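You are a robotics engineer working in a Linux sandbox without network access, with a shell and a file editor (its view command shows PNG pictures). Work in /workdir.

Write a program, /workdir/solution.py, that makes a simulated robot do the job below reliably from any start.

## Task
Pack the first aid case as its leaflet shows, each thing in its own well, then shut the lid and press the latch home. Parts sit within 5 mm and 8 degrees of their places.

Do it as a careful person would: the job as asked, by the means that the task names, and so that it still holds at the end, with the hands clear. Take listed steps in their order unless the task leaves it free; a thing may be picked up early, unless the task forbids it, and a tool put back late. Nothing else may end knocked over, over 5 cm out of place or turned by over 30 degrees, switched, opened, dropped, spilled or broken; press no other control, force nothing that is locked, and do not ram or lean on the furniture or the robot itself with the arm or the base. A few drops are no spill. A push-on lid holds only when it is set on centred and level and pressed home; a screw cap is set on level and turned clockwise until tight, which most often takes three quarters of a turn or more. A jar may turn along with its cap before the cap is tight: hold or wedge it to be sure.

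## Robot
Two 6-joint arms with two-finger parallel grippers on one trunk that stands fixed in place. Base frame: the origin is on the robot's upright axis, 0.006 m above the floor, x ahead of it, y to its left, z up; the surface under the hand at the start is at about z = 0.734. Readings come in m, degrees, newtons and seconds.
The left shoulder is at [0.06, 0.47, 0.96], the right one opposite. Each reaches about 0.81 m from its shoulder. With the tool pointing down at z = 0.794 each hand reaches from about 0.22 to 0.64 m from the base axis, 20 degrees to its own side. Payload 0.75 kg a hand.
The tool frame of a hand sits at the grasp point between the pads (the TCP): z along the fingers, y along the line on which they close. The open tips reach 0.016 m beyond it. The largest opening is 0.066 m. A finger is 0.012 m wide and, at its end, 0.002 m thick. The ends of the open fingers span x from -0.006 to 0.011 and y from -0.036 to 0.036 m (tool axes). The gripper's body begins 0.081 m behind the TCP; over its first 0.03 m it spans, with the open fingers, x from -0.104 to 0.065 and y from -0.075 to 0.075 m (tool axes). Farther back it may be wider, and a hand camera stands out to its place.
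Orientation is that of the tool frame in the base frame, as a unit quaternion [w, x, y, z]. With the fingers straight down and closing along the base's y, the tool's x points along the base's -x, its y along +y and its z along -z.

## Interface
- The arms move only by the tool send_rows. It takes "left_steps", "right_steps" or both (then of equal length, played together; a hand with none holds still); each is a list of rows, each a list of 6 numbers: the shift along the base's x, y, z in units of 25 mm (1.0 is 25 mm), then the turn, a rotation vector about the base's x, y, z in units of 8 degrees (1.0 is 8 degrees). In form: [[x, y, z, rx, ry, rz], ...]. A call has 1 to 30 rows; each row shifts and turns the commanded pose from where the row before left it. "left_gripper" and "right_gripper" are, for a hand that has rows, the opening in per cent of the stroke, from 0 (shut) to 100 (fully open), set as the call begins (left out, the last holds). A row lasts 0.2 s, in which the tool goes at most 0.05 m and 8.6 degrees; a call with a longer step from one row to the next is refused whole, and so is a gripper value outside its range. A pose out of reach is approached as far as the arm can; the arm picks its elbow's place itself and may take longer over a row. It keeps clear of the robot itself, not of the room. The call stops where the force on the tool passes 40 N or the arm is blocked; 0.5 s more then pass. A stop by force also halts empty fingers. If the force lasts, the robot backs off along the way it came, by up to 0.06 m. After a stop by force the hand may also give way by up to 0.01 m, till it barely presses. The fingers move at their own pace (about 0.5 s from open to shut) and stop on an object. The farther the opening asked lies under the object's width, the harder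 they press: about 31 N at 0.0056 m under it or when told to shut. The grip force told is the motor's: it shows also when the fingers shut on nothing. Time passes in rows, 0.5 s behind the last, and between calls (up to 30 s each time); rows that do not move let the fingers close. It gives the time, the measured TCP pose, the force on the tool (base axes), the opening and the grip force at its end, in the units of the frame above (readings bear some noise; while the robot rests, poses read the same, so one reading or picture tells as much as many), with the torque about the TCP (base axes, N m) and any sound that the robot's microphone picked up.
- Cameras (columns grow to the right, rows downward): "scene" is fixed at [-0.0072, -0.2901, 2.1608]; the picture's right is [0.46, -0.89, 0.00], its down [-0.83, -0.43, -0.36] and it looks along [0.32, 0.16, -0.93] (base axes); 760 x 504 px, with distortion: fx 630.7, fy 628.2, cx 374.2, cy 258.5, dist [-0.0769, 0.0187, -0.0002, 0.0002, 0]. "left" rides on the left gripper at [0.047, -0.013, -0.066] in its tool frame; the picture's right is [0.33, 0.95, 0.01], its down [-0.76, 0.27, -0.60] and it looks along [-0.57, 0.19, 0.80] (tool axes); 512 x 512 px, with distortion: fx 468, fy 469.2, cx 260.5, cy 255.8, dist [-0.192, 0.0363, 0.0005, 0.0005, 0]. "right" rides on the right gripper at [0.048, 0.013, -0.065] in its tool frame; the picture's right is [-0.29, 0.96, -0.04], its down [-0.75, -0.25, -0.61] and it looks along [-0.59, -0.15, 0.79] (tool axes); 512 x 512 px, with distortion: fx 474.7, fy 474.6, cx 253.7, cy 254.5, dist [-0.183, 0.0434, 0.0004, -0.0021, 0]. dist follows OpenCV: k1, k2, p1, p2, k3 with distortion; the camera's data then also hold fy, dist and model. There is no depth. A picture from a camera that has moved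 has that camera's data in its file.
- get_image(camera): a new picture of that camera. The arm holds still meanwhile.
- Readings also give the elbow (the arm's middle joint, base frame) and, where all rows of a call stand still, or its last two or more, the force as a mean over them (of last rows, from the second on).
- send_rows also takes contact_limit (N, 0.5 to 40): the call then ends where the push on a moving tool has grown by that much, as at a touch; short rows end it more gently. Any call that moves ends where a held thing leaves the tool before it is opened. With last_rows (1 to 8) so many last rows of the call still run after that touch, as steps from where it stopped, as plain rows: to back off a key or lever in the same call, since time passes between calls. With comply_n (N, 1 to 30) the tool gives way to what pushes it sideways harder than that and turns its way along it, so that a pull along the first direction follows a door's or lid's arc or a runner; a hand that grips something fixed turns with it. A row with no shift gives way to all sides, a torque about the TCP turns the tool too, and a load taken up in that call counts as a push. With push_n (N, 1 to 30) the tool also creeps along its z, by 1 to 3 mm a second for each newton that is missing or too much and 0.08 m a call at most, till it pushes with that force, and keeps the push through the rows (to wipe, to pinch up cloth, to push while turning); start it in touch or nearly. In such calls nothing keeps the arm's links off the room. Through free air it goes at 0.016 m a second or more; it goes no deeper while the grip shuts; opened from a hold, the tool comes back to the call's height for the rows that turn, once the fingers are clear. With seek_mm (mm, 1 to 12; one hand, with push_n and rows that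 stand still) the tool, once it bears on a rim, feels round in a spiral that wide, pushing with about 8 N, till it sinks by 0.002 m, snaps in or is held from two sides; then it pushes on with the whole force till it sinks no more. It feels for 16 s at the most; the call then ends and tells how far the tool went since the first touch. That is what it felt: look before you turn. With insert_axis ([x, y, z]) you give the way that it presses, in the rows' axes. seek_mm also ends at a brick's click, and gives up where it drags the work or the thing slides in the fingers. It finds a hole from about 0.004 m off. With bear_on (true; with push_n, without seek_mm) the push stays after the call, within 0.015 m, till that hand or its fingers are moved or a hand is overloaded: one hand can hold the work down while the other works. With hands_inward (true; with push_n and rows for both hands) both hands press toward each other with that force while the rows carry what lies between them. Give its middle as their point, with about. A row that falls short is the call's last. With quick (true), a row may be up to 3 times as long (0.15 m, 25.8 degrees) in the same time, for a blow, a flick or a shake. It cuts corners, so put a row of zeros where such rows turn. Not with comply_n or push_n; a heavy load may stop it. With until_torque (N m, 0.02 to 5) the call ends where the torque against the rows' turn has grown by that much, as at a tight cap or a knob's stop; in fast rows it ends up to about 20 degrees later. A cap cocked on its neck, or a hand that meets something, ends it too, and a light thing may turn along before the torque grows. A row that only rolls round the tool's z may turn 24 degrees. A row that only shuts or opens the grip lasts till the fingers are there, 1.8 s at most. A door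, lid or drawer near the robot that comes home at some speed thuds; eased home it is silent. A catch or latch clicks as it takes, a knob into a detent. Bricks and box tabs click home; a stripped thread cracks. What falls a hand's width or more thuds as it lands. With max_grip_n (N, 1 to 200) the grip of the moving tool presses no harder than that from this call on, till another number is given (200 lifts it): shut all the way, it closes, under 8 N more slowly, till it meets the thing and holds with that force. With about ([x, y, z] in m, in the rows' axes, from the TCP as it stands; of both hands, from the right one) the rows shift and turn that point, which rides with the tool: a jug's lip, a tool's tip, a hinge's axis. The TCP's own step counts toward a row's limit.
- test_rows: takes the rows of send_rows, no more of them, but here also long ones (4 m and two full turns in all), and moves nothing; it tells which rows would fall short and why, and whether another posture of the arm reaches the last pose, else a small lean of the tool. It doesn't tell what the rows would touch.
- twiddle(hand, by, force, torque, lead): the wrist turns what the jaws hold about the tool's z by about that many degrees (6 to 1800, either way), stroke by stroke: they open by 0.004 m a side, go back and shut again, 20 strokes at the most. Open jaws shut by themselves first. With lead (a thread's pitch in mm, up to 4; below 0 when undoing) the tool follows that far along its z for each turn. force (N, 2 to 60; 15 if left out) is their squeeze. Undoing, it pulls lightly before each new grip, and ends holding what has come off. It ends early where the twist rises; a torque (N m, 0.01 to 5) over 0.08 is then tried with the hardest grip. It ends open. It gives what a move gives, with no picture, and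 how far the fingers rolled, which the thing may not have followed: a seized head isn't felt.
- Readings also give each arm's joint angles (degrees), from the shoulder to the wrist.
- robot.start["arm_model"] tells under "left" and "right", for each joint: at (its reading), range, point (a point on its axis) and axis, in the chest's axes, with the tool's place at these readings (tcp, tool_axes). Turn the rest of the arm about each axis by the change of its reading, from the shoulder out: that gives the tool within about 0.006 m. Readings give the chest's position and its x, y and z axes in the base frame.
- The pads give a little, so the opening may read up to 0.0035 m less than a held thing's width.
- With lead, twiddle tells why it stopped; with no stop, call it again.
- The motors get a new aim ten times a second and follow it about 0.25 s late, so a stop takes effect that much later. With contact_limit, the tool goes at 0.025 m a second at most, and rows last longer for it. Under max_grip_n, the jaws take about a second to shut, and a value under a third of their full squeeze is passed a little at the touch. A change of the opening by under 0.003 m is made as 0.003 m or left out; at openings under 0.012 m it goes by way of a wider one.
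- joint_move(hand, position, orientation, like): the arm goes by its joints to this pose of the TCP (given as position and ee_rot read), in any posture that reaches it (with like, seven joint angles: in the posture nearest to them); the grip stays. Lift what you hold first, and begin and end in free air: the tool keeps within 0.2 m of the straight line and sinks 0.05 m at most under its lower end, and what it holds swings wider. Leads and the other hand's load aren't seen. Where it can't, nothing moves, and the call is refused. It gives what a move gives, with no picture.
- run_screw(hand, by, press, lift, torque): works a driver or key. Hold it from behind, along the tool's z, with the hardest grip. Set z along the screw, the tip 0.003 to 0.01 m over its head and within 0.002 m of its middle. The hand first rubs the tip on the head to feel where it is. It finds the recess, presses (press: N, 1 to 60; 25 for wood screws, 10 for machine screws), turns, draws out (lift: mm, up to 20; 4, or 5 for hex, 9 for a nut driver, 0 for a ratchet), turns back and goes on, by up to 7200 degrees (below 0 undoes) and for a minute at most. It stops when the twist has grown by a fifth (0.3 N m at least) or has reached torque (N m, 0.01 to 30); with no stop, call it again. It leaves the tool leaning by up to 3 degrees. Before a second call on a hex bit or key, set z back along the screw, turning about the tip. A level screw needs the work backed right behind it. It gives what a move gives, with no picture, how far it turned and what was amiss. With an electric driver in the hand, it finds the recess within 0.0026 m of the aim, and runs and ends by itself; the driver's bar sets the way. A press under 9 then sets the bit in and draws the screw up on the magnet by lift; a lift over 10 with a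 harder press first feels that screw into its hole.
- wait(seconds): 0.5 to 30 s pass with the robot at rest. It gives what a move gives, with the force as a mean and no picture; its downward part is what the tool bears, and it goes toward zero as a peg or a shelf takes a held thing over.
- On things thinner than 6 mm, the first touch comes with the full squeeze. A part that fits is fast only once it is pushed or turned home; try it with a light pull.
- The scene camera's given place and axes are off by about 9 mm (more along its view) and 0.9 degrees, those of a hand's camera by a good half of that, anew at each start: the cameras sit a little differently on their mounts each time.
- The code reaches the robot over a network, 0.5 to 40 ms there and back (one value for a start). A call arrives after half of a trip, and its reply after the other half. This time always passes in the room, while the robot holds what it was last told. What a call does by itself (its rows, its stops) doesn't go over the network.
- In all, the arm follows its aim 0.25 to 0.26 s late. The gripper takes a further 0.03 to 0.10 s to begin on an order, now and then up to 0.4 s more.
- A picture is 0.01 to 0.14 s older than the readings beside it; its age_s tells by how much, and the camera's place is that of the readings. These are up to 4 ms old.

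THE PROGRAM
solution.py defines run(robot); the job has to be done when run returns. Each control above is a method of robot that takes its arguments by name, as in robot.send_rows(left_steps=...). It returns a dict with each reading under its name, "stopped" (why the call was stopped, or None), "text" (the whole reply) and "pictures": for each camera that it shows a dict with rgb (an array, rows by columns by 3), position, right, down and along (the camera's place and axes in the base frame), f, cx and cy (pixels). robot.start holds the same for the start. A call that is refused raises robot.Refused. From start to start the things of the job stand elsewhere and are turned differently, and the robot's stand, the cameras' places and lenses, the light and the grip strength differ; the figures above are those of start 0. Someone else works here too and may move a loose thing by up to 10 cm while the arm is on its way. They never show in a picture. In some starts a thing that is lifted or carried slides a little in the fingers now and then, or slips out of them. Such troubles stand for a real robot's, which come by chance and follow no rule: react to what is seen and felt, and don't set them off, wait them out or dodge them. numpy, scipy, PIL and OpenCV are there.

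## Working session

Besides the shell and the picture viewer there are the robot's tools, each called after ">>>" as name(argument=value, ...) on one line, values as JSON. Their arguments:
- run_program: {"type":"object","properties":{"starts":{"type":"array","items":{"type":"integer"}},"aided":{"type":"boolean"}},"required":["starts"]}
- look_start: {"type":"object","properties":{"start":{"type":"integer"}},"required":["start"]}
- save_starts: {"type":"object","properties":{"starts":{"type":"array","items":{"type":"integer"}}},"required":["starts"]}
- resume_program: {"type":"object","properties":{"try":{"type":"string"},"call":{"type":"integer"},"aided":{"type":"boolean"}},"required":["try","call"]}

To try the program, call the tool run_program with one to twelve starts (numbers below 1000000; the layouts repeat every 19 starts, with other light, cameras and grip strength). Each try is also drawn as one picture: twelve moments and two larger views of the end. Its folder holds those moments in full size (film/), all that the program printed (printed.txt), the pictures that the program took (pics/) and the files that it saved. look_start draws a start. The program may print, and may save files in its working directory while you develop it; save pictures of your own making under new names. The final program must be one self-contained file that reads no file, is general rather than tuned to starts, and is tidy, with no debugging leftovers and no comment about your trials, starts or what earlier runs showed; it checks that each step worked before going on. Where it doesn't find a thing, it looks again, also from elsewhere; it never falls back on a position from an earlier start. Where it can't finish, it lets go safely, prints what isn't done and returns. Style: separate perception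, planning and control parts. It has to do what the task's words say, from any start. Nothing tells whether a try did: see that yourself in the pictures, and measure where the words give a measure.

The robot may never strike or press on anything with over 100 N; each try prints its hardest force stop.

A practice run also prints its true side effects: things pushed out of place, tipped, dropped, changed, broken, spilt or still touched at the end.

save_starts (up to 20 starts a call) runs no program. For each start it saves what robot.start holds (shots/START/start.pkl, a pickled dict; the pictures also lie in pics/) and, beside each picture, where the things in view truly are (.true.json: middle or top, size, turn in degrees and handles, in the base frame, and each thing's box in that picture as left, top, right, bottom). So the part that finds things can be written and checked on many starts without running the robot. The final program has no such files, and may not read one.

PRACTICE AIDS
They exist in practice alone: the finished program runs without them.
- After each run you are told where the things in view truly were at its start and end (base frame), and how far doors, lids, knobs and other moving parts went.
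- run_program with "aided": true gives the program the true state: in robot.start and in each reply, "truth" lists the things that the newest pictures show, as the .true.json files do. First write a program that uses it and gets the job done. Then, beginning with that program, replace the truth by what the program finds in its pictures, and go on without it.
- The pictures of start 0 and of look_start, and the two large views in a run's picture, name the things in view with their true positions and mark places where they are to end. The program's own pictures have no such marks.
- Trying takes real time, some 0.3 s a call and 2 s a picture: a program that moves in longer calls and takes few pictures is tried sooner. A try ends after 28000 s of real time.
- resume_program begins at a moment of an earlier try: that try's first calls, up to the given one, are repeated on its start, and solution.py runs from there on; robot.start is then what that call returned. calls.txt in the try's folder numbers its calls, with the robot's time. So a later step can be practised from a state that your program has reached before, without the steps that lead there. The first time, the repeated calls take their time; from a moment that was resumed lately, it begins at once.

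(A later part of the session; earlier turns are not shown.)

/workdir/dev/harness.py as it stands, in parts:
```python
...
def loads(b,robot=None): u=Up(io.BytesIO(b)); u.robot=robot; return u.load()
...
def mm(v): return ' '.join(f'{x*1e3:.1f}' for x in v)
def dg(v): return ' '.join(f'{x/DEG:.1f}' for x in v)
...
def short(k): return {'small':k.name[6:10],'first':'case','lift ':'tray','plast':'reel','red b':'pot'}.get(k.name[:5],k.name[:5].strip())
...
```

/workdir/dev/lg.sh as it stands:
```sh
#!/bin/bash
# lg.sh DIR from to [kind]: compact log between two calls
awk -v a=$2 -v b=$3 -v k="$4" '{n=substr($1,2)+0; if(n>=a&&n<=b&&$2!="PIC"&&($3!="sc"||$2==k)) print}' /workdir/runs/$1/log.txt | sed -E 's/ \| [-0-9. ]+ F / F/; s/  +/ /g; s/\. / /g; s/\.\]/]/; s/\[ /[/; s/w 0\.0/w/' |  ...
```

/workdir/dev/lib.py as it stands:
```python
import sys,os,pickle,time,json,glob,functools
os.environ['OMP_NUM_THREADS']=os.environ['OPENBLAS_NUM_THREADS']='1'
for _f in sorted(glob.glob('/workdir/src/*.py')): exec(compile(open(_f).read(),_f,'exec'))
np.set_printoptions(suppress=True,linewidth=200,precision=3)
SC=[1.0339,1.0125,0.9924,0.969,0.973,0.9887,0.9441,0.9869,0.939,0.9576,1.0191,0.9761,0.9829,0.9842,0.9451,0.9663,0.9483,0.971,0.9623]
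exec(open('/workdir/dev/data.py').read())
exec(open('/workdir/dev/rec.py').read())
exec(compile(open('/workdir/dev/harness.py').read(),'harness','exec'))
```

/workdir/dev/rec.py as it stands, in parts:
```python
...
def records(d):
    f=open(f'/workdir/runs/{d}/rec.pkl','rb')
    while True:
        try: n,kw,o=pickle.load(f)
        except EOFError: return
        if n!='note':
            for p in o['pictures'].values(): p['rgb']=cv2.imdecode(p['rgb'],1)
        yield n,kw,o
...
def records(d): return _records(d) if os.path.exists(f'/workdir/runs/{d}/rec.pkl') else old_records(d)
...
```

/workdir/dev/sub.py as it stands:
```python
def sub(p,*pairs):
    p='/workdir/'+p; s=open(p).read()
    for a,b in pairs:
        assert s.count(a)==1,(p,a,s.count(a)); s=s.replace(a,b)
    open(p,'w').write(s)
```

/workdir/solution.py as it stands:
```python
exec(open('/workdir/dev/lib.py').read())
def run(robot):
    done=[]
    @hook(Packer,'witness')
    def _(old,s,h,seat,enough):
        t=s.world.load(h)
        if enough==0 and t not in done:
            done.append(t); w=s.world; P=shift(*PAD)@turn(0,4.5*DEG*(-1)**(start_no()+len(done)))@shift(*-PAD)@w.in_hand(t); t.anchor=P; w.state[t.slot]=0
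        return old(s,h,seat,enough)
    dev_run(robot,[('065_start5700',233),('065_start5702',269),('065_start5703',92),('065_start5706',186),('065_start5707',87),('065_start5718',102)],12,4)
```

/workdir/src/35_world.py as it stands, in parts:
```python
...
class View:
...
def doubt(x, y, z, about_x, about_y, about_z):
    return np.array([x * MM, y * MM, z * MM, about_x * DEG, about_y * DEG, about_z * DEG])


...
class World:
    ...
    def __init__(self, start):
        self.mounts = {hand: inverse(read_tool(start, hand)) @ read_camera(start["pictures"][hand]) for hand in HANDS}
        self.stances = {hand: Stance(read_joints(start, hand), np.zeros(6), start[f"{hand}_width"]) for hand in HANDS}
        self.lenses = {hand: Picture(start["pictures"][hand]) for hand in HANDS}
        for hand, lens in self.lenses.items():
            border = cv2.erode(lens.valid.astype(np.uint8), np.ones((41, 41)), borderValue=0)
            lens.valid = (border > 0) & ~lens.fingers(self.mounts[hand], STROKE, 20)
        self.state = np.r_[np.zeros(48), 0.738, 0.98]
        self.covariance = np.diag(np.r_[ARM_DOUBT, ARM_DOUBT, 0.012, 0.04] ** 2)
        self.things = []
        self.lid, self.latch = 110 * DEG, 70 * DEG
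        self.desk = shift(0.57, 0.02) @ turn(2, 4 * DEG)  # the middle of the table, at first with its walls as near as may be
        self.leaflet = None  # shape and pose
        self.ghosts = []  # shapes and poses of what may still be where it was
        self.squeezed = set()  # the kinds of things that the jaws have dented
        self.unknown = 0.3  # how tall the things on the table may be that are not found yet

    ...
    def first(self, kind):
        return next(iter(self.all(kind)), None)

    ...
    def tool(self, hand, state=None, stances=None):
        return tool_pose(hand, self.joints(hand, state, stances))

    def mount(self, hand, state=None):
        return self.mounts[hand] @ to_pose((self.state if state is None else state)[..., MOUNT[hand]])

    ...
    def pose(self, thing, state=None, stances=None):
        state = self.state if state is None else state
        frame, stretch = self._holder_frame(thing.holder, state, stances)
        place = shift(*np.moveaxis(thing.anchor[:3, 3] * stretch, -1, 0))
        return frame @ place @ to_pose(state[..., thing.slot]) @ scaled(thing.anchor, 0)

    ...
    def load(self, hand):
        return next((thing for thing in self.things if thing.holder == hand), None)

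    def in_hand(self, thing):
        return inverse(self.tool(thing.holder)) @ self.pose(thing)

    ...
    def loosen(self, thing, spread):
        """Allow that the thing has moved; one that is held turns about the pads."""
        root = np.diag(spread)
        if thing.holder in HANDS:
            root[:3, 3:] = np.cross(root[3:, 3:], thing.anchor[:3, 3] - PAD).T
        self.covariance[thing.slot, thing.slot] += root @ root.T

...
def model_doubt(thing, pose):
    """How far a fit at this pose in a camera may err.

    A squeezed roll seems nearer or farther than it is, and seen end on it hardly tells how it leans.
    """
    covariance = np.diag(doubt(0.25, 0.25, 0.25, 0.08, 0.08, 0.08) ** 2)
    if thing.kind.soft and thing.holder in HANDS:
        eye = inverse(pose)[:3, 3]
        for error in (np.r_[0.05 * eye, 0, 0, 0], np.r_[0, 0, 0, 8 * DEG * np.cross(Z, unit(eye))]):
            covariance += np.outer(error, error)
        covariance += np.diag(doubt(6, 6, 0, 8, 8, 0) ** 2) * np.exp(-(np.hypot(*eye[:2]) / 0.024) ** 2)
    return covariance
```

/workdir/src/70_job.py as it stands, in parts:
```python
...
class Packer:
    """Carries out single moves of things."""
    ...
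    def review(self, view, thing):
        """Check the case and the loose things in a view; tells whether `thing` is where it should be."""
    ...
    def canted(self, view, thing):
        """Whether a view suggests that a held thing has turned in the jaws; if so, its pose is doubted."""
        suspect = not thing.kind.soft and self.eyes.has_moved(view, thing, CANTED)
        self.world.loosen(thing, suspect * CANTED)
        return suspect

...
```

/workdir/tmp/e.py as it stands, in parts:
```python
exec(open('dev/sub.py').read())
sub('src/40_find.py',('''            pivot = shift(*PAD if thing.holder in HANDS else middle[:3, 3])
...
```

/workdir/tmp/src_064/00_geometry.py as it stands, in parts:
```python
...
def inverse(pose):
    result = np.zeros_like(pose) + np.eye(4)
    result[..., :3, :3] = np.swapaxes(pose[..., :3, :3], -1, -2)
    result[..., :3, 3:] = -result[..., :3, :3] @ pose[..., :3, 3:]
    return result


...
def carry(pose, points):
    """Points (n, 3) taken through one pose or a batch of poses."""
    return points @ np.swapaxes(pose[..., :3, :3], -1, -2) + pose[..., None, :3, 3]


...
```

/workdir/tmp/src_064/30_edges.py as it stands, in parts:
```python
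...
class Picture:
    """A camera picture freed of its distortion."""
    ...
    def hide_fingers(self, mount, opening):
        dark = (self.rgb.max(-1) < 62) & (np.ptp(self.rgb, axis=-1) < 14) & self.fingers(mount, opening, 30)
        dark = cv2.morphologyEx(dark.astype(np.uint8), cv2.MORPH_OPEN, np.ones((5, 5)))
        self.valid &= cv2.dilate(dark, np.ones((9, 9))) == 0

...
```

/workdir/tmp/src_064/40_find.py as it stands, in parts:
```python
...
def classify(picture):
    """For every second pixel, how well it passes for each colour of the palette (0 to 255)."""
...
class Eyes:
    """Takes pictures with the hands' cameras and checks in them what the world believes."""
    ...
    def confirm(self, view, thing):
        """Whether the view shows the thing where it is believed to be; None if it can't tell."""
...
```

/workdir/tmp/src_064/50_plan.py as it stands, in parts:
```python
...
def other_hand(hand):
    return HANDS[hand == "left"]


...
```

```bash
cd /workdir && cat > dev/t_track.py <<'E'
exec(open('/workdir/dev/lib.py').read())
for d in sys.argv[1:]:
    d=os.path.basename(d); s=int(d.split('start')[1]); sc=SC[s%19]; c=None
    for n,kw,o in records(d):
        if n=='get_image': last=o; h=kw['camera']
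        elif n=='note' and kw=='view':
            w=loads(o['world']); t=w.load('left') or w.load('right')
            T={x['name']:x for x in last.get('truth',[])}; c=T.get(CASE.name,c)
            if not t or t.kind not in (WHITE_CARTON,PURPLE_CARTON,YELLOW_CARTON) or t.kind.name not in T or not c: continue
            Hc=w.pose(w.first(CASE))
            rel_true=Hc[:3,:3].T@(np.array(T[t.kind.name]['centre'])-c['centre'])+np.array([0,3.1,45.8])*MM*sc
            rel_est=(inverse(Hc)@w.pose(t))[:3,3]
            print(d[-4:],o['n'],short(t.kind),o['tag'][:7],'err before',mm(rel_true-rel_est),'tilt',T[t.kind.name].get('tilt',0),dg([np.arccos(w.pose(t)[2,2])]),'true in hand',mm(carry(inverse(w.tool(t.holder)),np.array([T[t.kind.name]['centre']]))[0]),'est',mm(w.in_hand(t)[:3,3]))
E
python3 dev/t_track.py runs/07[56]_*; dev/lg.sh 076_start5707 102 124 | cut -c1-120 | grep -v "move\|grip"
```

```text
5703 104 white inspect err before -2.5 3.0 1.0 tilt 0 0.6 true in hand 1.2 1.0 21.1 est 1.4 0.0 19.9
5703 107 white inspect err before 0.5 1.5 3.1 tilt 13 12.3 true in hand -1.3 3.4 18.8 est 0.6 -0.1 20.5
5703 109 white look_at err before 1.3 1.0 2.8 tilt 13 17.0 true in hand -1.7 3.3 18.4 est 0.8 -1.1 20.0
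5703 114 white inspect err before -0.3 -2.3 1.9 tilt 12 12.0 true in hand -3.1 4.3 19.0 est 1.8 0.7 19.6
5703 117 white look_at err before -0.4 -1.9 2.1 tilt 12 12.1 true in hand -3.0 4.1 18.9 est 1.4 0.5 19.6
5703 122 white inspect err before 1.4 -0.3 1.0 tilt 12 12.2 true in hand -2.2 5.5 20.1 est 1.0 0.2 20.1
5703 142 purpl inspect err before -0.8 -0.7 0.2 tilt 0 0.2 true in hand 3.5 3.2 28.3 est 0.8 0.0 25.6
5703 145 purpl inspect err before 1.0 1.1 -1.7 tilt 4 0.2 true in hand -0.5 4.6 30.2 est 1.4 -0.0 25.9
5703 147 purpl look_at err before -1.7 0.4 0.5 tilt 4 6.3 true in hand 0.7 3.9 30.2 est 3.2 2.0 28.4
5703 150 purpl inspect err before -0.2 -3.8 3.0 tilt 0 0.2 true in hand 0.4 3.8 30.5 est 7.0 0.3 30.7
5703 152 purpl look_at err before -0.5 -0.2 2.0 tilt 0 1.1 true in hand 0.2 3.4 29.6 est 3.4 0.3 28.7
5703 155 purpl inspect err before -0.3 -0.8 1.7 tilt 3 4.1 true in hand -0.2 3.6 29.5 est 3.8 0.2 28.3
5703 157 purpl look_at err before -0.2 0.5 1.7 tilt 3 4.1 true in hand 0.5 3.8 29.8 est 3.3 0.3 28.6
5703 161 purpl inspect err before 0.4 -0.2 0.6 tilt 4 4.0 true in hand 0.3 4.0 30.8 est 3.7 0.0 28.0
5703 167 purpl inspect err before -0.0 0.5 1.6 tilt 3 3.7 true in hand 0.5 3.8 30.3 est 3.2 0.2 28.5
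5703 215 yello inspect err before 1.4 -1.0 1.3 tilt 1 0.2 true in hand -9.3 -7.0 34.3 est -7.7 0.0 32.2
5703 218 yello inspect err before 0.8 5.8 -5.1 tilt 8 0.0 true in hand -9.3 4.1 41.1 est -8.4 -0.7 31.9
5703 220 yello look_at err before 2.8 1.9 1.8 tilt 8 7.9 true in hand -9.8 3.6 42.0 est -7.6 -3.3 40.7
5703 223 yello inspect err before 0.4 2.3 2.2 tilt 1 0.4 true in hand -9.8 4.1 42.1 est -8.3 0.0 41.4
5703 225 yello look_at err before -0.5 0.9 1.3 tilt 1 0.8 true in hand -9.6 3.0 42.1 est -6.6 -0.2 40.8
5703 229 yello inspect err before -0.1 0.5 1.0 tilt 0 0.2 true in hand -10.3 3.0 41.9 est -6.8 -0.4 40.6
5703 232 yello inspect err before 0.7 1.2 2.2 tilt 1 0.1 true in hand -9.9 4.0 41.1 est -7.4 -0.3 41.0
5707 99 white inspect err before -4.8 1.2 1.6 tilt 0 0.5 true in hand -18.8 -8.8 21.0 est -13.0 -0.0 21.1
5707 102 white inspect err before 1.4 4.6 -2.4 tilt 14 12.2 true in hand -14.9 -3.1 26.4 est -14.8 -0.3 20.9
5707 104 white look_at err before 4.1 4.5 0.8 tilt 14 18.1 true in hand -14.7 -3.0 26.4 est -14.8 -2.2 24.6
5707 108 white inspect err before 2.2 2.6 -0.0 tilt 13 12.5 true in hand -8.0 3.2 27.4 est -9.1 1.3 22.9
5707 110 white look_at err before 1.3 -0.8 1.5 tilt 13 12.7 true in hand -7.6 3.2 26.9 est -11.7 0.4 23.6
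5707 114 white inspect err before 1.5 1.7 -0.9 tilt 12 12.0 true in hand -13.0 -2.5 29.2 est -12.1 -0.5 23.7
5707 116 white look_at err before 0.8 0.5 2.6 tilt 12 11.3 true in hand -13.3 -3.2 27.6 est -11.1 -0.2 25.2
5707 121 white inspect err before 2.3 -4.2 2.5 tilt 12 11.9 true in hand -12.3 -3.1 28.0 est -5.5 -1.4 25.0
5707 124 white look_at err before 1.2 1.9 2.5 tilt 12 12.3 true in hand -13.0 -2.9 27.7 est -12.2 -0.3 25.0
5707 127 white inspect err before 1.0 -1.2 3.0 tilt 12 12.1 true in hand -13.8 -3.8 27.4 est -9.9 -0.8 24.9
5707 147 purpl inspect err before 4.3 -6.2 2.4 tilt 0 0.1 true in hand -15.5 0.9 20.5 est -6.8 -0.0 22.8
5707 149 purpl inspect err before -1.0 -1.2 2.5 tilt 5 3.9 true in hand -11.8 -5.2 21.0 est -7.6 0.2 21.5
5707 151 purpl look_at err before -2.0 -0.8 1.7 tilt 5 7.7 true in hand -11.8 -5.0 21.5 est -7.4 1.5 21.3
5707 155 purpl inspect err before -0.5 -0.7 0.6 tilt 4 3.9 true in hand -12.3 -4.7 22.7 est -7.5 0.4 21.4
5707 160 purpl inspect err before -1.1 -1.0 2.4 tilt 5 4.2 true in hand -12.1 -5.0 21.5 est -7.9 0.4 22.3
5707 208 yello inspect err before -7.7 3.3 1.9 tilt 0 0.5 true in hand -8.8 10.4 26.3 est -4.3 0.0 25.6
5707 211 yello inspect err before 3.7 4.4 -0.1 tilt 4 0.1 true in hand -6.7 -1.8 29.9 est -5.9 -1.9 26.0
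5707 213 yello look_at err before 4.0 2.2 1.7 tilt 4 4.2 true in hand -8.0 -3.2 27.5 est -5.6 -3.6 26.0
5707 216 yello inspect err before 1.1 1.0 1.3 tilt 1 0.2 true in hand -8.6 -2.3 27.4 est -5.0 0.1 26.1
5707 218 yello look_at err before 1.3 1.2 1.7 tilt 1 0.7 true in hand -8.0 -2.1 27.3 est -4.8 0.1 26.2
5707 222 yello inspect err before 0.4 1.5 0.6 tilt 1 0.1 true in hand -7.7 -2.8 28.3 est -4.5 0.4 26.1
5707 224 yello inspect err before 0.3 2.2 0.4 tilt 1 0.1 true in hand -7.2 -3.2 28.9 est -4.6 0.1 26.3
[102] load shift (-1.8 -0.3 1.9 | 0.3 6.5 0.1)
[104] witness shift 3.7 7.1 -1.5 | 0.1 -0.4 0.3
[108] load shift (-3.2 -0.9 0.3 | -0.1 2.1 0.2)
[110] witness shift 1.2 0.5 -0.0 | -0.0 -0.5 0.0
[114] load shift (0.7 0.1 1.3 | -0.6 0.9 -0.2)
[116] witness shift -1.3 5.6 -0.0 | 1.3 0.1 -0.7
[121] load shift (-6.6 1.3 0.0 | 0.4 -0.2 -0.1)
[124] witness shift -0.9 2.6 0.2 | -0.2 0.1 0.1
```

```bash
cd /workdir && grep "^\[\(104\|110\|116\|121\|124\)\]" runs/076_start5707/log.txt | grep -v move | cut -c1-100; grep "^\[\(109\|147\|150\)\]" runs/075_start5703/log.txt | grep -v move | cut -c1-100; python3 dev/show.py -s500 076_start5707 104:white 116:white 124:white 075_start5703 109:white 147:purpl 152:purpl
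```

```text
[104] PIC l measure_load witness
[104]    white sc 0.62 col 0.90 sh 0.87 n 216 sur 5.7
[104]    white sc 0.63 col 0.91 sh 0.87 n 216 sur 4.0
[104]    case sc 0.76 col 0.98 sh 0.55 n 405 sur 2.1
[104]    case sc 0.76 col 0.98 sh 0.55 n 402 sur 1.3
[104]    case sc 0.76 col 0.98 sh 0.55 n 405 sur 2.1
[104]    white sc 0.62 col 0.90 sh 0.88 n 216 sur 6.5
[104]  witness shift 3.7 7.1 -1.5 | 0.1 -0.4 0.3
[110] PIC l measure_load witness
[110]    white sc 0.60 col 0.97 sh 0.99 n 214 sur 2.1
[110]    white sc 0.62 col 0.97 sh 0.99 n 215 sur 1.6
[110]    case sc 0.75 col 0.98 sh 0.71 n 503 sur 2.4
[110]    case sc 0.75 col 0.98 sh 0.71 n 503 sur 1.3
[110]    case sc 0.75 col 0.98 sh 0.71 n 503 sur 2.4
[110]    white sc 0.56 col 0.96 sh 1.00 n 264 sur 2.2
[110]  witness shift 1.2 0.5 -0.0 | -0.0 -0.5 0.0
[116] PIC l measure_load witness
[116]    white sc 0.64 col 0.95 sh 0.96 n 234 sur 5.3
[116]    white sc 0.74 col 0.96 sh 0.96 n 234 sur 2.8
[116]    case sc 0.70 col 0.99 sh 0.79 n 549 sur 1.4
[116]    case sc 0.71 col 0.99 sh 0.79 n 540 sur 1.0
[116]    case sc 0.70 col 0.99 sh 0.79 n 549 sur 1.4
[116]    white sc 0.74 col 0.95 sh 0.94 n 234 sur 2.8
[116]  witness shift -1.3 5.6 -0.0 | 1.3 0.1 -0.7
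[121] PIC r place inspect_load
[121]    white sc 0.62 col 0.99 sh 0.83 n 90 sur 2.4
[121]    white sc 0.74 col 0.99 sh 0.88 n 110 sur 3.3
[121]    white sc 0.74 col 0.99 sh 0.88 n 110 sur 3.3
[121]  load shift (-6.6 1.3 0.0 | 0.4 -0.2 -0.1)
[124] PIC l place witness
[124]    white sc 0.71 col 0.99 sh 0.74 n 227 sur 2.2
[124]    white sc 0.72 col 0.99 sh 0.73 n 224 sur 1.4
[124]    case sc 0.74 col 0.98 sh 0.71 n 600 sur 1.7
[124]    case sc 0.75 col 0.98 sh 0.71 n 600 sur 1.4
[124]    case sc 0.74 col 0.98 sh 0.71 n 600 sur 1.7
[124]    white sc 0.72 col 0.99 sh 0.73 n 221 sur 2.7
[124]  witness shift -0.9 2.6 0.2 | -0.2 0.1 0.1
[109] PIC l measure_load witness
[109]    white sc 0.67 col 0.99 sh 0.84 n 181 sur 3.2
[109]    white sc 0.67 col 0.99 sh 0.84 n 180 sur 2.3
[109]    case sc 0.70 col 0.99 sh 0.57 n 430 sur 1.1
[109]    case sc 0.70 col 0.99 sh 0.57 n 427 sur 0.7
[109]    case sc 0.70 col 0.99 sh 0.57 n 430 sur 1.1
[109]    white sc 0.66 col 0.99 sh 0.85 n 180 sur 4.1
[109]  witness shift 1.5 4.1 -1.8 | 0.3 -0.4 0.4
[147] PIC l measure_load witness
[147]    purpl sc 0.58 col 1.00 sh 1.00 n 132 sur 2.0
[147]    purpl sc 0.69 col 1.00 sh 1.00 n 131 sur 2.8
[147]    case sc 0.70 col 0.96 sh 0.80 n 600 sur 1.1
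[147]    case sc 0.70 col 0.96 sh 0.80 n 600 sur 0.3
[147]    case sc 0.70 col 0.96 sh 0.80 n 600 sur 1.1
[147]    purpl sc 0.66 col 1.00 sh 1.00 n 133 sur 2.6
[147]  witness shift 0.3 4.1 -2.5 | -0.7 -0.6 0.1
[150] PIC r measure_load inspect_load
[150]    purpl sc 0.65 col 0.98 sh 0.92 n 116 sur 4.1
[150]    purpl sc 0.65 col 0.99 sh 0.92 n 116 sur 2.0
[150]    case sc 0.76 col 0.98 sh 0.19 n 446 sur 1.7
[150]    case sc 0.76 col 0.99 sh 0.19 n 446 sur 1.0
[150]    case sc 0.76 col 0.98 sh 0.19 n 446 sur 1.7
[150]    purpl sc 0.65 col 0.98 sh 0.92 n 116 sur 4.2
[150]  load shift (-3.9 0.1 -1.9 | 0.4 0.7 0.1)
```

View /workdir/tmp/show.png

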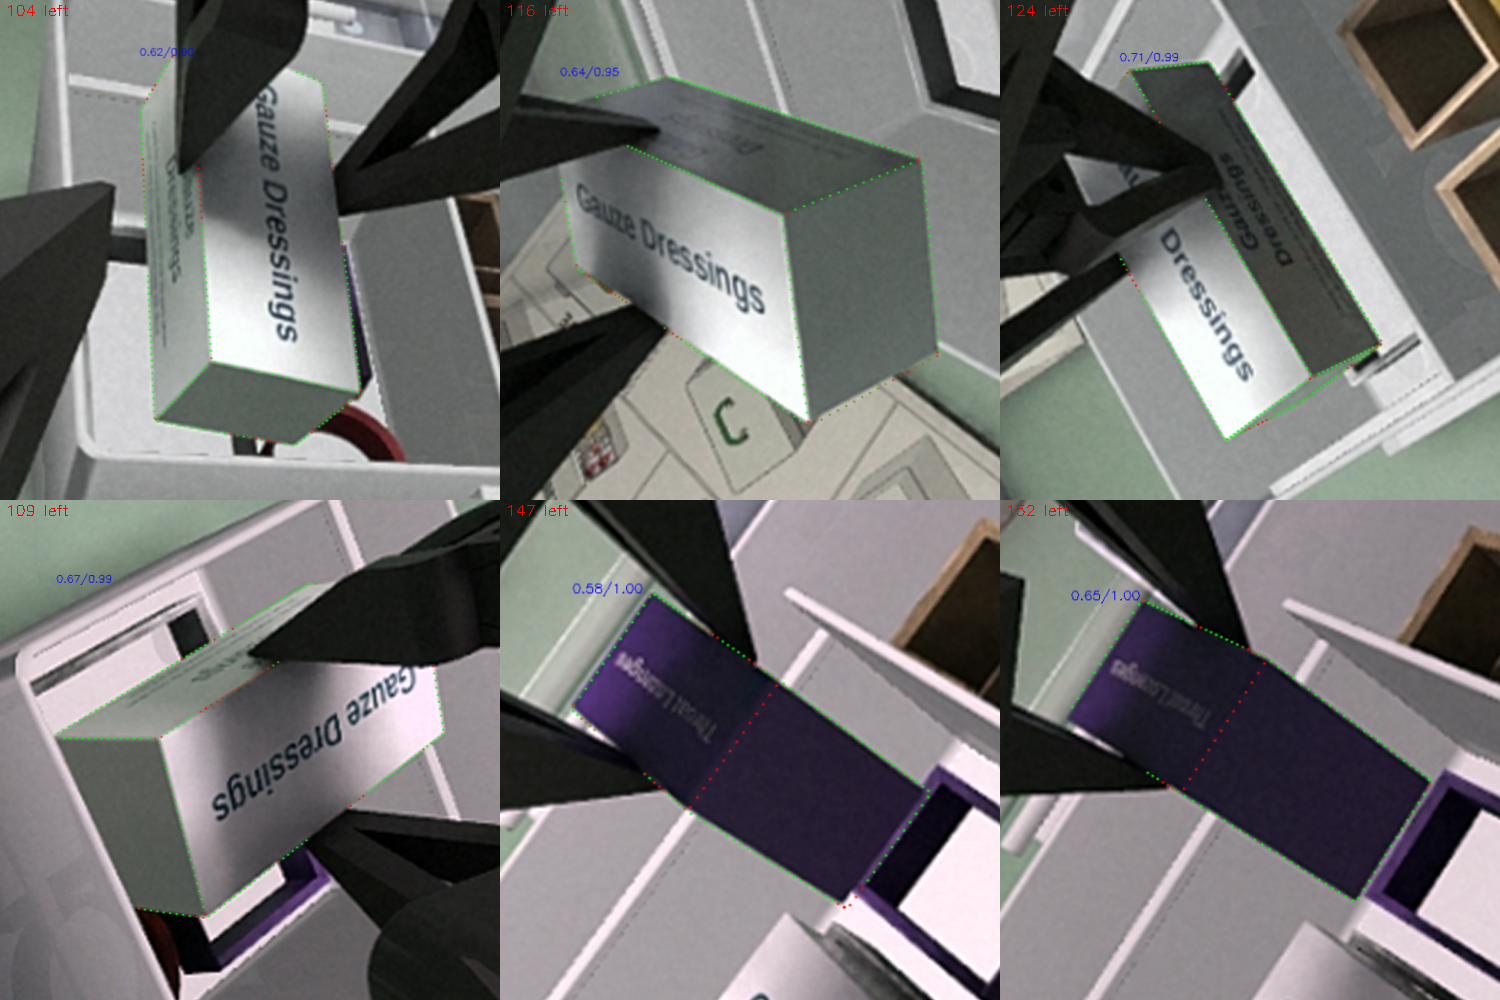

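```bash
cd /workdir && cp -r src tmp/src_pre_depth && python3 - <<'E'
exec(open('dev/sub.py').read())
sub('src/35_world.py',
('''    A squeezed roll seems nearer or farther than it is, and seen end on it hardly tells how it leans.
    """
    covariance = np.diag(doubt(0.25, 0.25, 0.25, 0.08, 0.08, 0.08) ** 2)
    if thing.kind.soft and thing.holder in HANDS:
        eye = inverse(pose)[:3, 3]
''','''    A carton with its rounded edges or a squeezed roll seems nearer or farther than it is,
    and a roll seen end on hardly tells how it leans.
    """
    covariance, eye = np.diag(doubt(0.25, 0.25, 0.25, 0.08, 0.08, 0.08) ** 2), inverse(pose)[:3, 3]
    if thing.kind.prints and thing.holder in HANDS:
        covariance[:3, :3] += 0.08 ** 2 * (eye @ eye) * np.outer(eye, eye)
    if thing.kind.soft and thing.holder in HANDS:
'''))
E
cat > tmp/t_wit.py <<'E'
import sys
exec(open('/workdir/dev/lib.py').read().replace('/workdir/src/',sys.argv[1]))
R=[]
for d in sys.argv[2:]:
    d=os.path.basename(d); s=int(d.split('start')[1]); sc=SC[s%19]; c=None
    for n,kw,o in records(d):
        if n=='get_image': last=o; h=kw['camera']
        elif n=='note' and kw=='view' and o['tag']=='look_at':
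            w=loads(o['world']); t=w.load(other_hand(h))
            T={x['name']:x for x in last.get('truth',[])}; c=T.get(CASE.name,c)
            if not t or not t.kind.prints or t.kind.name not in T or not c: continue
            p=Picture(last['pictures'][h]); p.hide_fingers(w.mount(h),w.stances[h].opening); p.gain=o['gain']; v=View(h,p,w.stances,classify(p))
            def err():
                Hc=w.pose(w.first(CASE)); return np.r_[(Hc[:3,:3].T@(np.array(T[t.kind.name]['centre'])-c['centre'])+np.array([0,2.4,44.3])*MM*sc-(inverse(Hc)@w.pose(t))[:3,3])*1e3,T[t.kind.name].get('tilt',0)-np.arccos(w.pose(t)[2,2])/DEG]
            P=Packer(w,None,Eyes(None,w),None); b=err(); ca=P.canted(v,t); ok=P.review(v,t)
            if ok is False: w.loosen(t,2*IN_GRIP); P.eyes.confirm(v,t)
            R.append(err()); print(d[-4:],o['n'],short(t.kind),b.round(1),'->',err().round(1),'C'*bool(ca),ok)
print(np.sqrt(np.mean(np.square(R),0)),np.median(np.abs(R),0))
E
(python3 tmp/t_wit.py /workdir/tmp/src_pre_depth/ runs/07[456]_* runs/065_* > tmp/w0.txt &); python3 tmp/t_wit.py /workdir/src/ runs/07[456]_* runs/065_* > tmp/w1.txt; sleep 5; paste tmp/w0.txt <(sed 's/.*->//' tmp/w1.txt)
```

```text
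5718 118 white [-1.   1.8  1.4  4.2] -> [-1.8  0.2  0.6  0.1]  True	 [-1.2  1.2  0.   0. ]  True
5718 148 purpl [0.5 1.4 0.5 5.3] -> [ 0.8  0.4 -0.1  0.9]  True	 [-0.1  1.1 -0.3 -0.2]  True
5718 153 purpl [-0.5  0.7  0.1  0.6] -> [ 0.9 -0.4 -0.3  0.3]  True	 [-0.   0.4 -0.6 -0.3]  True
5703 109 white [ 1.3  0.3  1.3 -4. ] -> [-1.1 -3.3  2.   0.8]  True	 [-0.7 -1.5  0.4  0.6]  True
5703 117 white [-0.4 -2.6  0.7 -0.1] -> [ 1.  -1.5 -0.7 -0.4]  True	 [ 0.6 -1.3 -1.  -0.3]  True
5703 147 purpl [-1.7 -0.2 -0.9 -2.3] -> [-0.1 -4.3  1.4  0.4] C True	 [-0.2 -0.4 -1.1 -0.2]  True
5703 152 purpl [-0.5 -0.8  0.5 -1.1] -> [-0.4 -1.5  0.  -1. ]  True	 [-0.6 -1.2 -0.2 -1.1]  True
5703 157 purpl [-0.2 -0.2  0.3 -1.1] -> [ 0.2 -0.8 -0.6 -0.9]  True	 [ 0.2 -0.6 -0.7 -1. ]  True
5703 220 yello [2.8 1.2 0.3 0.1] -> [-0.5  1.7  0.9  0.4]  True	 [-0.5  0.8 -0.   0.4]  True
5703 225 yello [-0.5  0.3 -0.2  0.2] -> [-0.1  0.5 -0.5  0.2]  True	 [-0.2  0.3 -0.6  0.2]  True
5707 104 white [ 4.1  3.8 -0.7 -4.1] -> [-1.2 -3.5  1.3  0.3]  True	 [ 0.6  1.1 -3.4  0.3]  True
5707 110 white [ 1.3 -1.5  0.1  0.3] -> [ 0.  -2.1 -0.   0.7]  True	 [-0.2 -1.7 -0.2  1.6]  True
5707 116 white [ 0.8 -0.2  1.1  0.7] -> [ 2.1 -5.8  1.1  0.4] C True	 [ 0.2 -0.7  0.   0.6]  True
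5707 124 white [ 1.2  1.2  1.  -0.3] -> [ 2.1 -1.5  0.8 -0.4]  True	 [ 1.1 -1.1  0.2 -0.4]  True
5707 151 purpl [-2.  -1.5  0.2 -2.7] -> [-1.  -1.5  0.4  0.6]  True	 [-1.  -1.6  0.2  0.4]  True
5707 213 yello [ 4.   1.5  0.2 -0.2] -> [ 0.2  0.8 -0.2  1.1]  True	 [ 0.2  1.2 -0.   0.8]  True
5707 218 yello [1.3 0.5 0.2 0.3] -> [ 1.   0.1 -0.1  0.3]  True	 [ 0.9  0.5 -0.1  0.6]  True
5700 374 yello [ 0.7  0.7 -0.5  0.9] -> [ 0.8  0.5 -0.8  0.3]  True	 [ 0.7  0.4 -0.9  0.2]  True
5701 207 yello [0.1 0.2 0.2 0.8] -> [ 0.5  0.5 -0.2  0.6]  True	 [ 0.4  0.5 -0.4  0.5]  True
5701 220 yello [-2.6 -8.  -0.9  0.2] -> [ 0.8 -8.7 -2.6  1.3]  True	 [-1.  -1.  -2.1  0.8]  True
5701 252 yello [-0.3  0.1  0.3 -0.1] -> [ 0.7  0.5 -0.2 -0.2]  True	 [ 0.1  0.3 -0.6 -0.1]  True
5701 260 yello [ 0.2  0.4 -0.2 -0. ] -> [ 0.5  0.5 -0.6 -0. ]  True	 [ 0.4  0.4 -0.7 -0.1]  True
5702 382 yello [ 0.8  0.1 -1.3 -0.8] -> [ 0.4 -0.2 -1.2  0.6]  True	 [ 0.6 -0.3 -1.4  0.7]  True
5703 112 white [ 1.7  2.   0.6 -0.2] -> [-1.2 -4.4  1.9  0.5] C True	 [ 0.4 -0.9 -1.3  0.1]  True
5703 201 yello [-0.7  0.1 -0.9 -0.6] -> [ 0.6  0.6 -1.1 -0.2]  True	 [-0.3  0.5 -1.6 -0.2]  True
5706 204 white [ 0.9  2.5 -0.3  0.1] -> [ 0.3  0.8 -1.2  0.2]  True	 [ 0.1  0.9 -1.   0.2]  True
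5706 302 yello [ 0.9 -0.2  0.4  0.4] -> [ 0.1 -0.8 -1.1 -0.4]  True	 [ 0.5 -0.7 -1.2 -0.3]  True
5706 310 yello [-0.3  0.1  0.6 -0.4] -> [-0.8 -0.5 -0.4 -0.4]  True	 [-0.5 -0.3 -0.6 -0.4]  True
5707 193 yello [ 1.1  1.3 -1.   0.6] -> [-0.3  0.3 -0.8 -0.6]  True	 [ 0.9  0.9 -1.6 -0.2]  True
5707 198 yello [ 0.2 -2.7 -4.8 -8.8] -> [-0.2 -0.2 -1.  -0.1]  True	 [ 1.   0.4 -1.9  0.2]  True
5718 121 white [ 0.1  0.7  1.6 -0.2] -> [-0.6 -0.1  0.3 -0.6]  True	 [-0.5 -0.4 -0.1 -0.4]  True
5718 232 yello [ 0.6  0.1 -0.2  0.1] -> [-0.4 -0.6 -0.6  0.4]  True	 [ 0.1 -0.6 -1.   0.4]  True
[0.886 2.448 0.988 0.579] [0.63  0.717 0.692 0.405]	[0.597 0.892 1.088 0.548] [0.462 0.693 0.618 0.337]
```

```bash
cd /workdir && rm -rf tmp/src_all && cp -r src tmp/src_all && sed -i 's/if thing.kind.prints and thing.holder in HANDS:/if thing.holder in HANDS:/' tmp/src_all/35_world.py && sed -e 's/not t.kind.prints or/t.kind.prints or t.kind.soft or/' -e 's/(inverse(Hc)@w.pose(t))\[:3,3\]/(inverse(Hc)@w.pose(t)@shift(*t.kind.shape.middle*sc))[:3,3]/' tmp/t_wit.py > tmp/t_wit2.py && (python3 tmp/t_wit2.py /workdir/src/ runs/061_* runs/065_* > tmp/w0.txt &); python3 tmp/t_wit2.py /workdir/tmp/src_all/ runs/061_* runs/065_* > tmp/w1.txt; sleep 5; paste tmp/w0.txt <(sed 's/.*->//' tmp/w1.txt)
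```

```text
3804 646 tray [-0.1 -0.4 -0.2  1.5] -> [ 0.2  0.3 -0.5  0.2]  True	 [ 0.4 -0.1 -0.9  0.3]  True
3805 498 tray [ 0.3 -0.8 -0.5 -0.2] -> [-0.2 -1.  -0.7 -0.2]  True	 [-0.3 -0.9 -0.6 -0.2]  True
3808 202 pot [-0.5  0.  -1.7 -0.3] -> [-0.1 -0.7 -1.5 -1. ]  True	 [ 0.1 -0.5 -1.4 -1.1]  True
3808 494 tray [-1.1  0.3  1.   3.8] -> [-0.8  0.3 -1.4  0.1]  True	 [-1.1  0.5 -1.1 -0. ]  True
3809 394 sali [ 1.2 -0.6 -0.6  0.9] -> [ 1.2 -1.1 -1.1  0.6]  True	 [ 1.4 -1.  -0.8  0.7]  True
3809 423 anti [-0.7 -1.   0.7  0.6] -> [-0.1 -1.   0.1  0.7]  True	 [-0.2 -1.   0.   0.7]  True
3809 456 tray [-0.3 -0.2 -0.9  0.8] -> [-0.1 -0.2 -0.7  0.3]  True	 [-0.1 -0.2 -0.7  0.3]  True
3812 654 tray [-1.3  0.2  0.1  3.4] -> [-0.6 -0.4 -2.1  0. ]  True	 [-0.6 -0.4 -2.  -0. ]  True
3815 502 anti [-0.2  1.  -1.   0.4] -> [-0.2  0.5 -1.2  0.2]  True	 [-0.3  0.5 -1.4  0.2]  True
3815 534 tray [-0.4 -1.1 -1.6 -0.2] -> [-0.7 -1.2 -1.5 -0.3]  True	 [-0.7 -1.1 -1.5 -0.3]  True
3816 268 pot [-0.8  0.2 -1.1  0.1] -> [-0.5 -0.5 -1.2  0.4]  True	 [-0.5 -0.6 -1.3  0.4]  True
3816 487 sali [-0.8 -0.7 -0.2  0.9] -> [-1.4 -1.  -1.   0.5]  True	 [-1.2 -1.  -1.1  0.5]  True
3816 552 tray [-0.8 -1.4 -1.9  0.8] -> [-0.1 -0.2 -1.4  0.4]  True	 [ 0.1 -1.2 -2.4  0.2]  True
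5700 338 pot [ 1.4  0.6 -1.4 -0.3] -> [ 0.9  0.4 -1.8 -0.9]  True	 [ 0.9  0.4 -1.8 -0.9]  True
5700 643 tray [ 0.1 -1.7 -1.7 -0.1] -> [-0.6 -1.1 -1.9 -0.5]  True	 [-0.7 -1.2 -2.1 -0.5]  True
5701 494 tray [ 0.2 -0.3 -0.7 -0.3] -> [-0.5 -0.1 -1.3 -0.2]  True	 [-0.4 -0.6 -1.  -0.1]  True
5702 349 pot [-0.3 -0.9 -1.5 -0.3] -> [ 0.3 -0.6 -1.3 -2.3]  True	 [-0.  -0.7 -1.1 -1.3]  True
5702 532 sali [ 0.7 -1.2 -1.7 -0.5] -> [ 0.2 -0.7 -2.3 -0.3]  True	 [ 0.5 -0.7 -2.4 -0.3]  True
5702 564 anti [ 0.2 -0.7 -2.   0.8] -> [-0.1 -1.  -2.1  0.5]  True	 [ 0.1 -0.8 -2.3  0.5]  True
5702 593 tray [-0.3  0.1 -1.7  0.7] -> [-0.6 -0.  -1.7 -0. ]  True	 [-0.6  0.1 -1.7 -0. ]  True
5703 461 tray [ 0.6  0.2 -2.1 -0.2] -> [-0.4 -0.4 -0.9 -0.6]  True	 [-0.5  0.2 -1.4 -0.6]  True
5703 475 tray [ 0.4 -1.1 -1.5 -0.2] -> [-0.  -1.2 -0.8 -0.3]  True	 [-0.1 -1.  -1.  -0.3]  True
5706 530 tray [-0.2  0.6 -1.9  0.8] -> [-0.3  0.2 -1.4 -0. ]  True	 [-0.2  0.6 -1.7 -0. ]  True
5706 544 tray [-0.5  0.4 -2.1  0.7] -> [-0.7  0.4 -1.8 -0.1]  True	 [-0.7  0.5 -1.9 -0.1]  True
5707 447 tray [ 1.2 -0.2 -1.9  1.8] -> [-0.5 -1.5 -0.6  0.6]  True	 [-0.5 -0.2 -1.5  0.6]  True
5718 477 tray [ 0.2 -0.9 -1.1  0.4] -> [-0.7 -0.   0.1  0.1]  True	 [-0.8 -0.3  0.4  0.1]  True
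[0.584 0.731 1.382 0.622] [0.43  0.483 1.317 0.335]	[0.619 0.711 1.505 0.516] [0.502 0.585 1.396 0.337]
```

```bash
cd /workdir && awk 'length>130' src/*.py; cat src/*.py > solution.py && python3 -c "import solution" && cp solution.py tmp/solution_v3.py && rm -rf tmp/src_v3 && cp -r src tmp/src_v3 && wc -l solution.py && df -h /workdir | tail -1
```

```text
3311 solution.py
/dev/vda        252G   16G   66G  20% /
```

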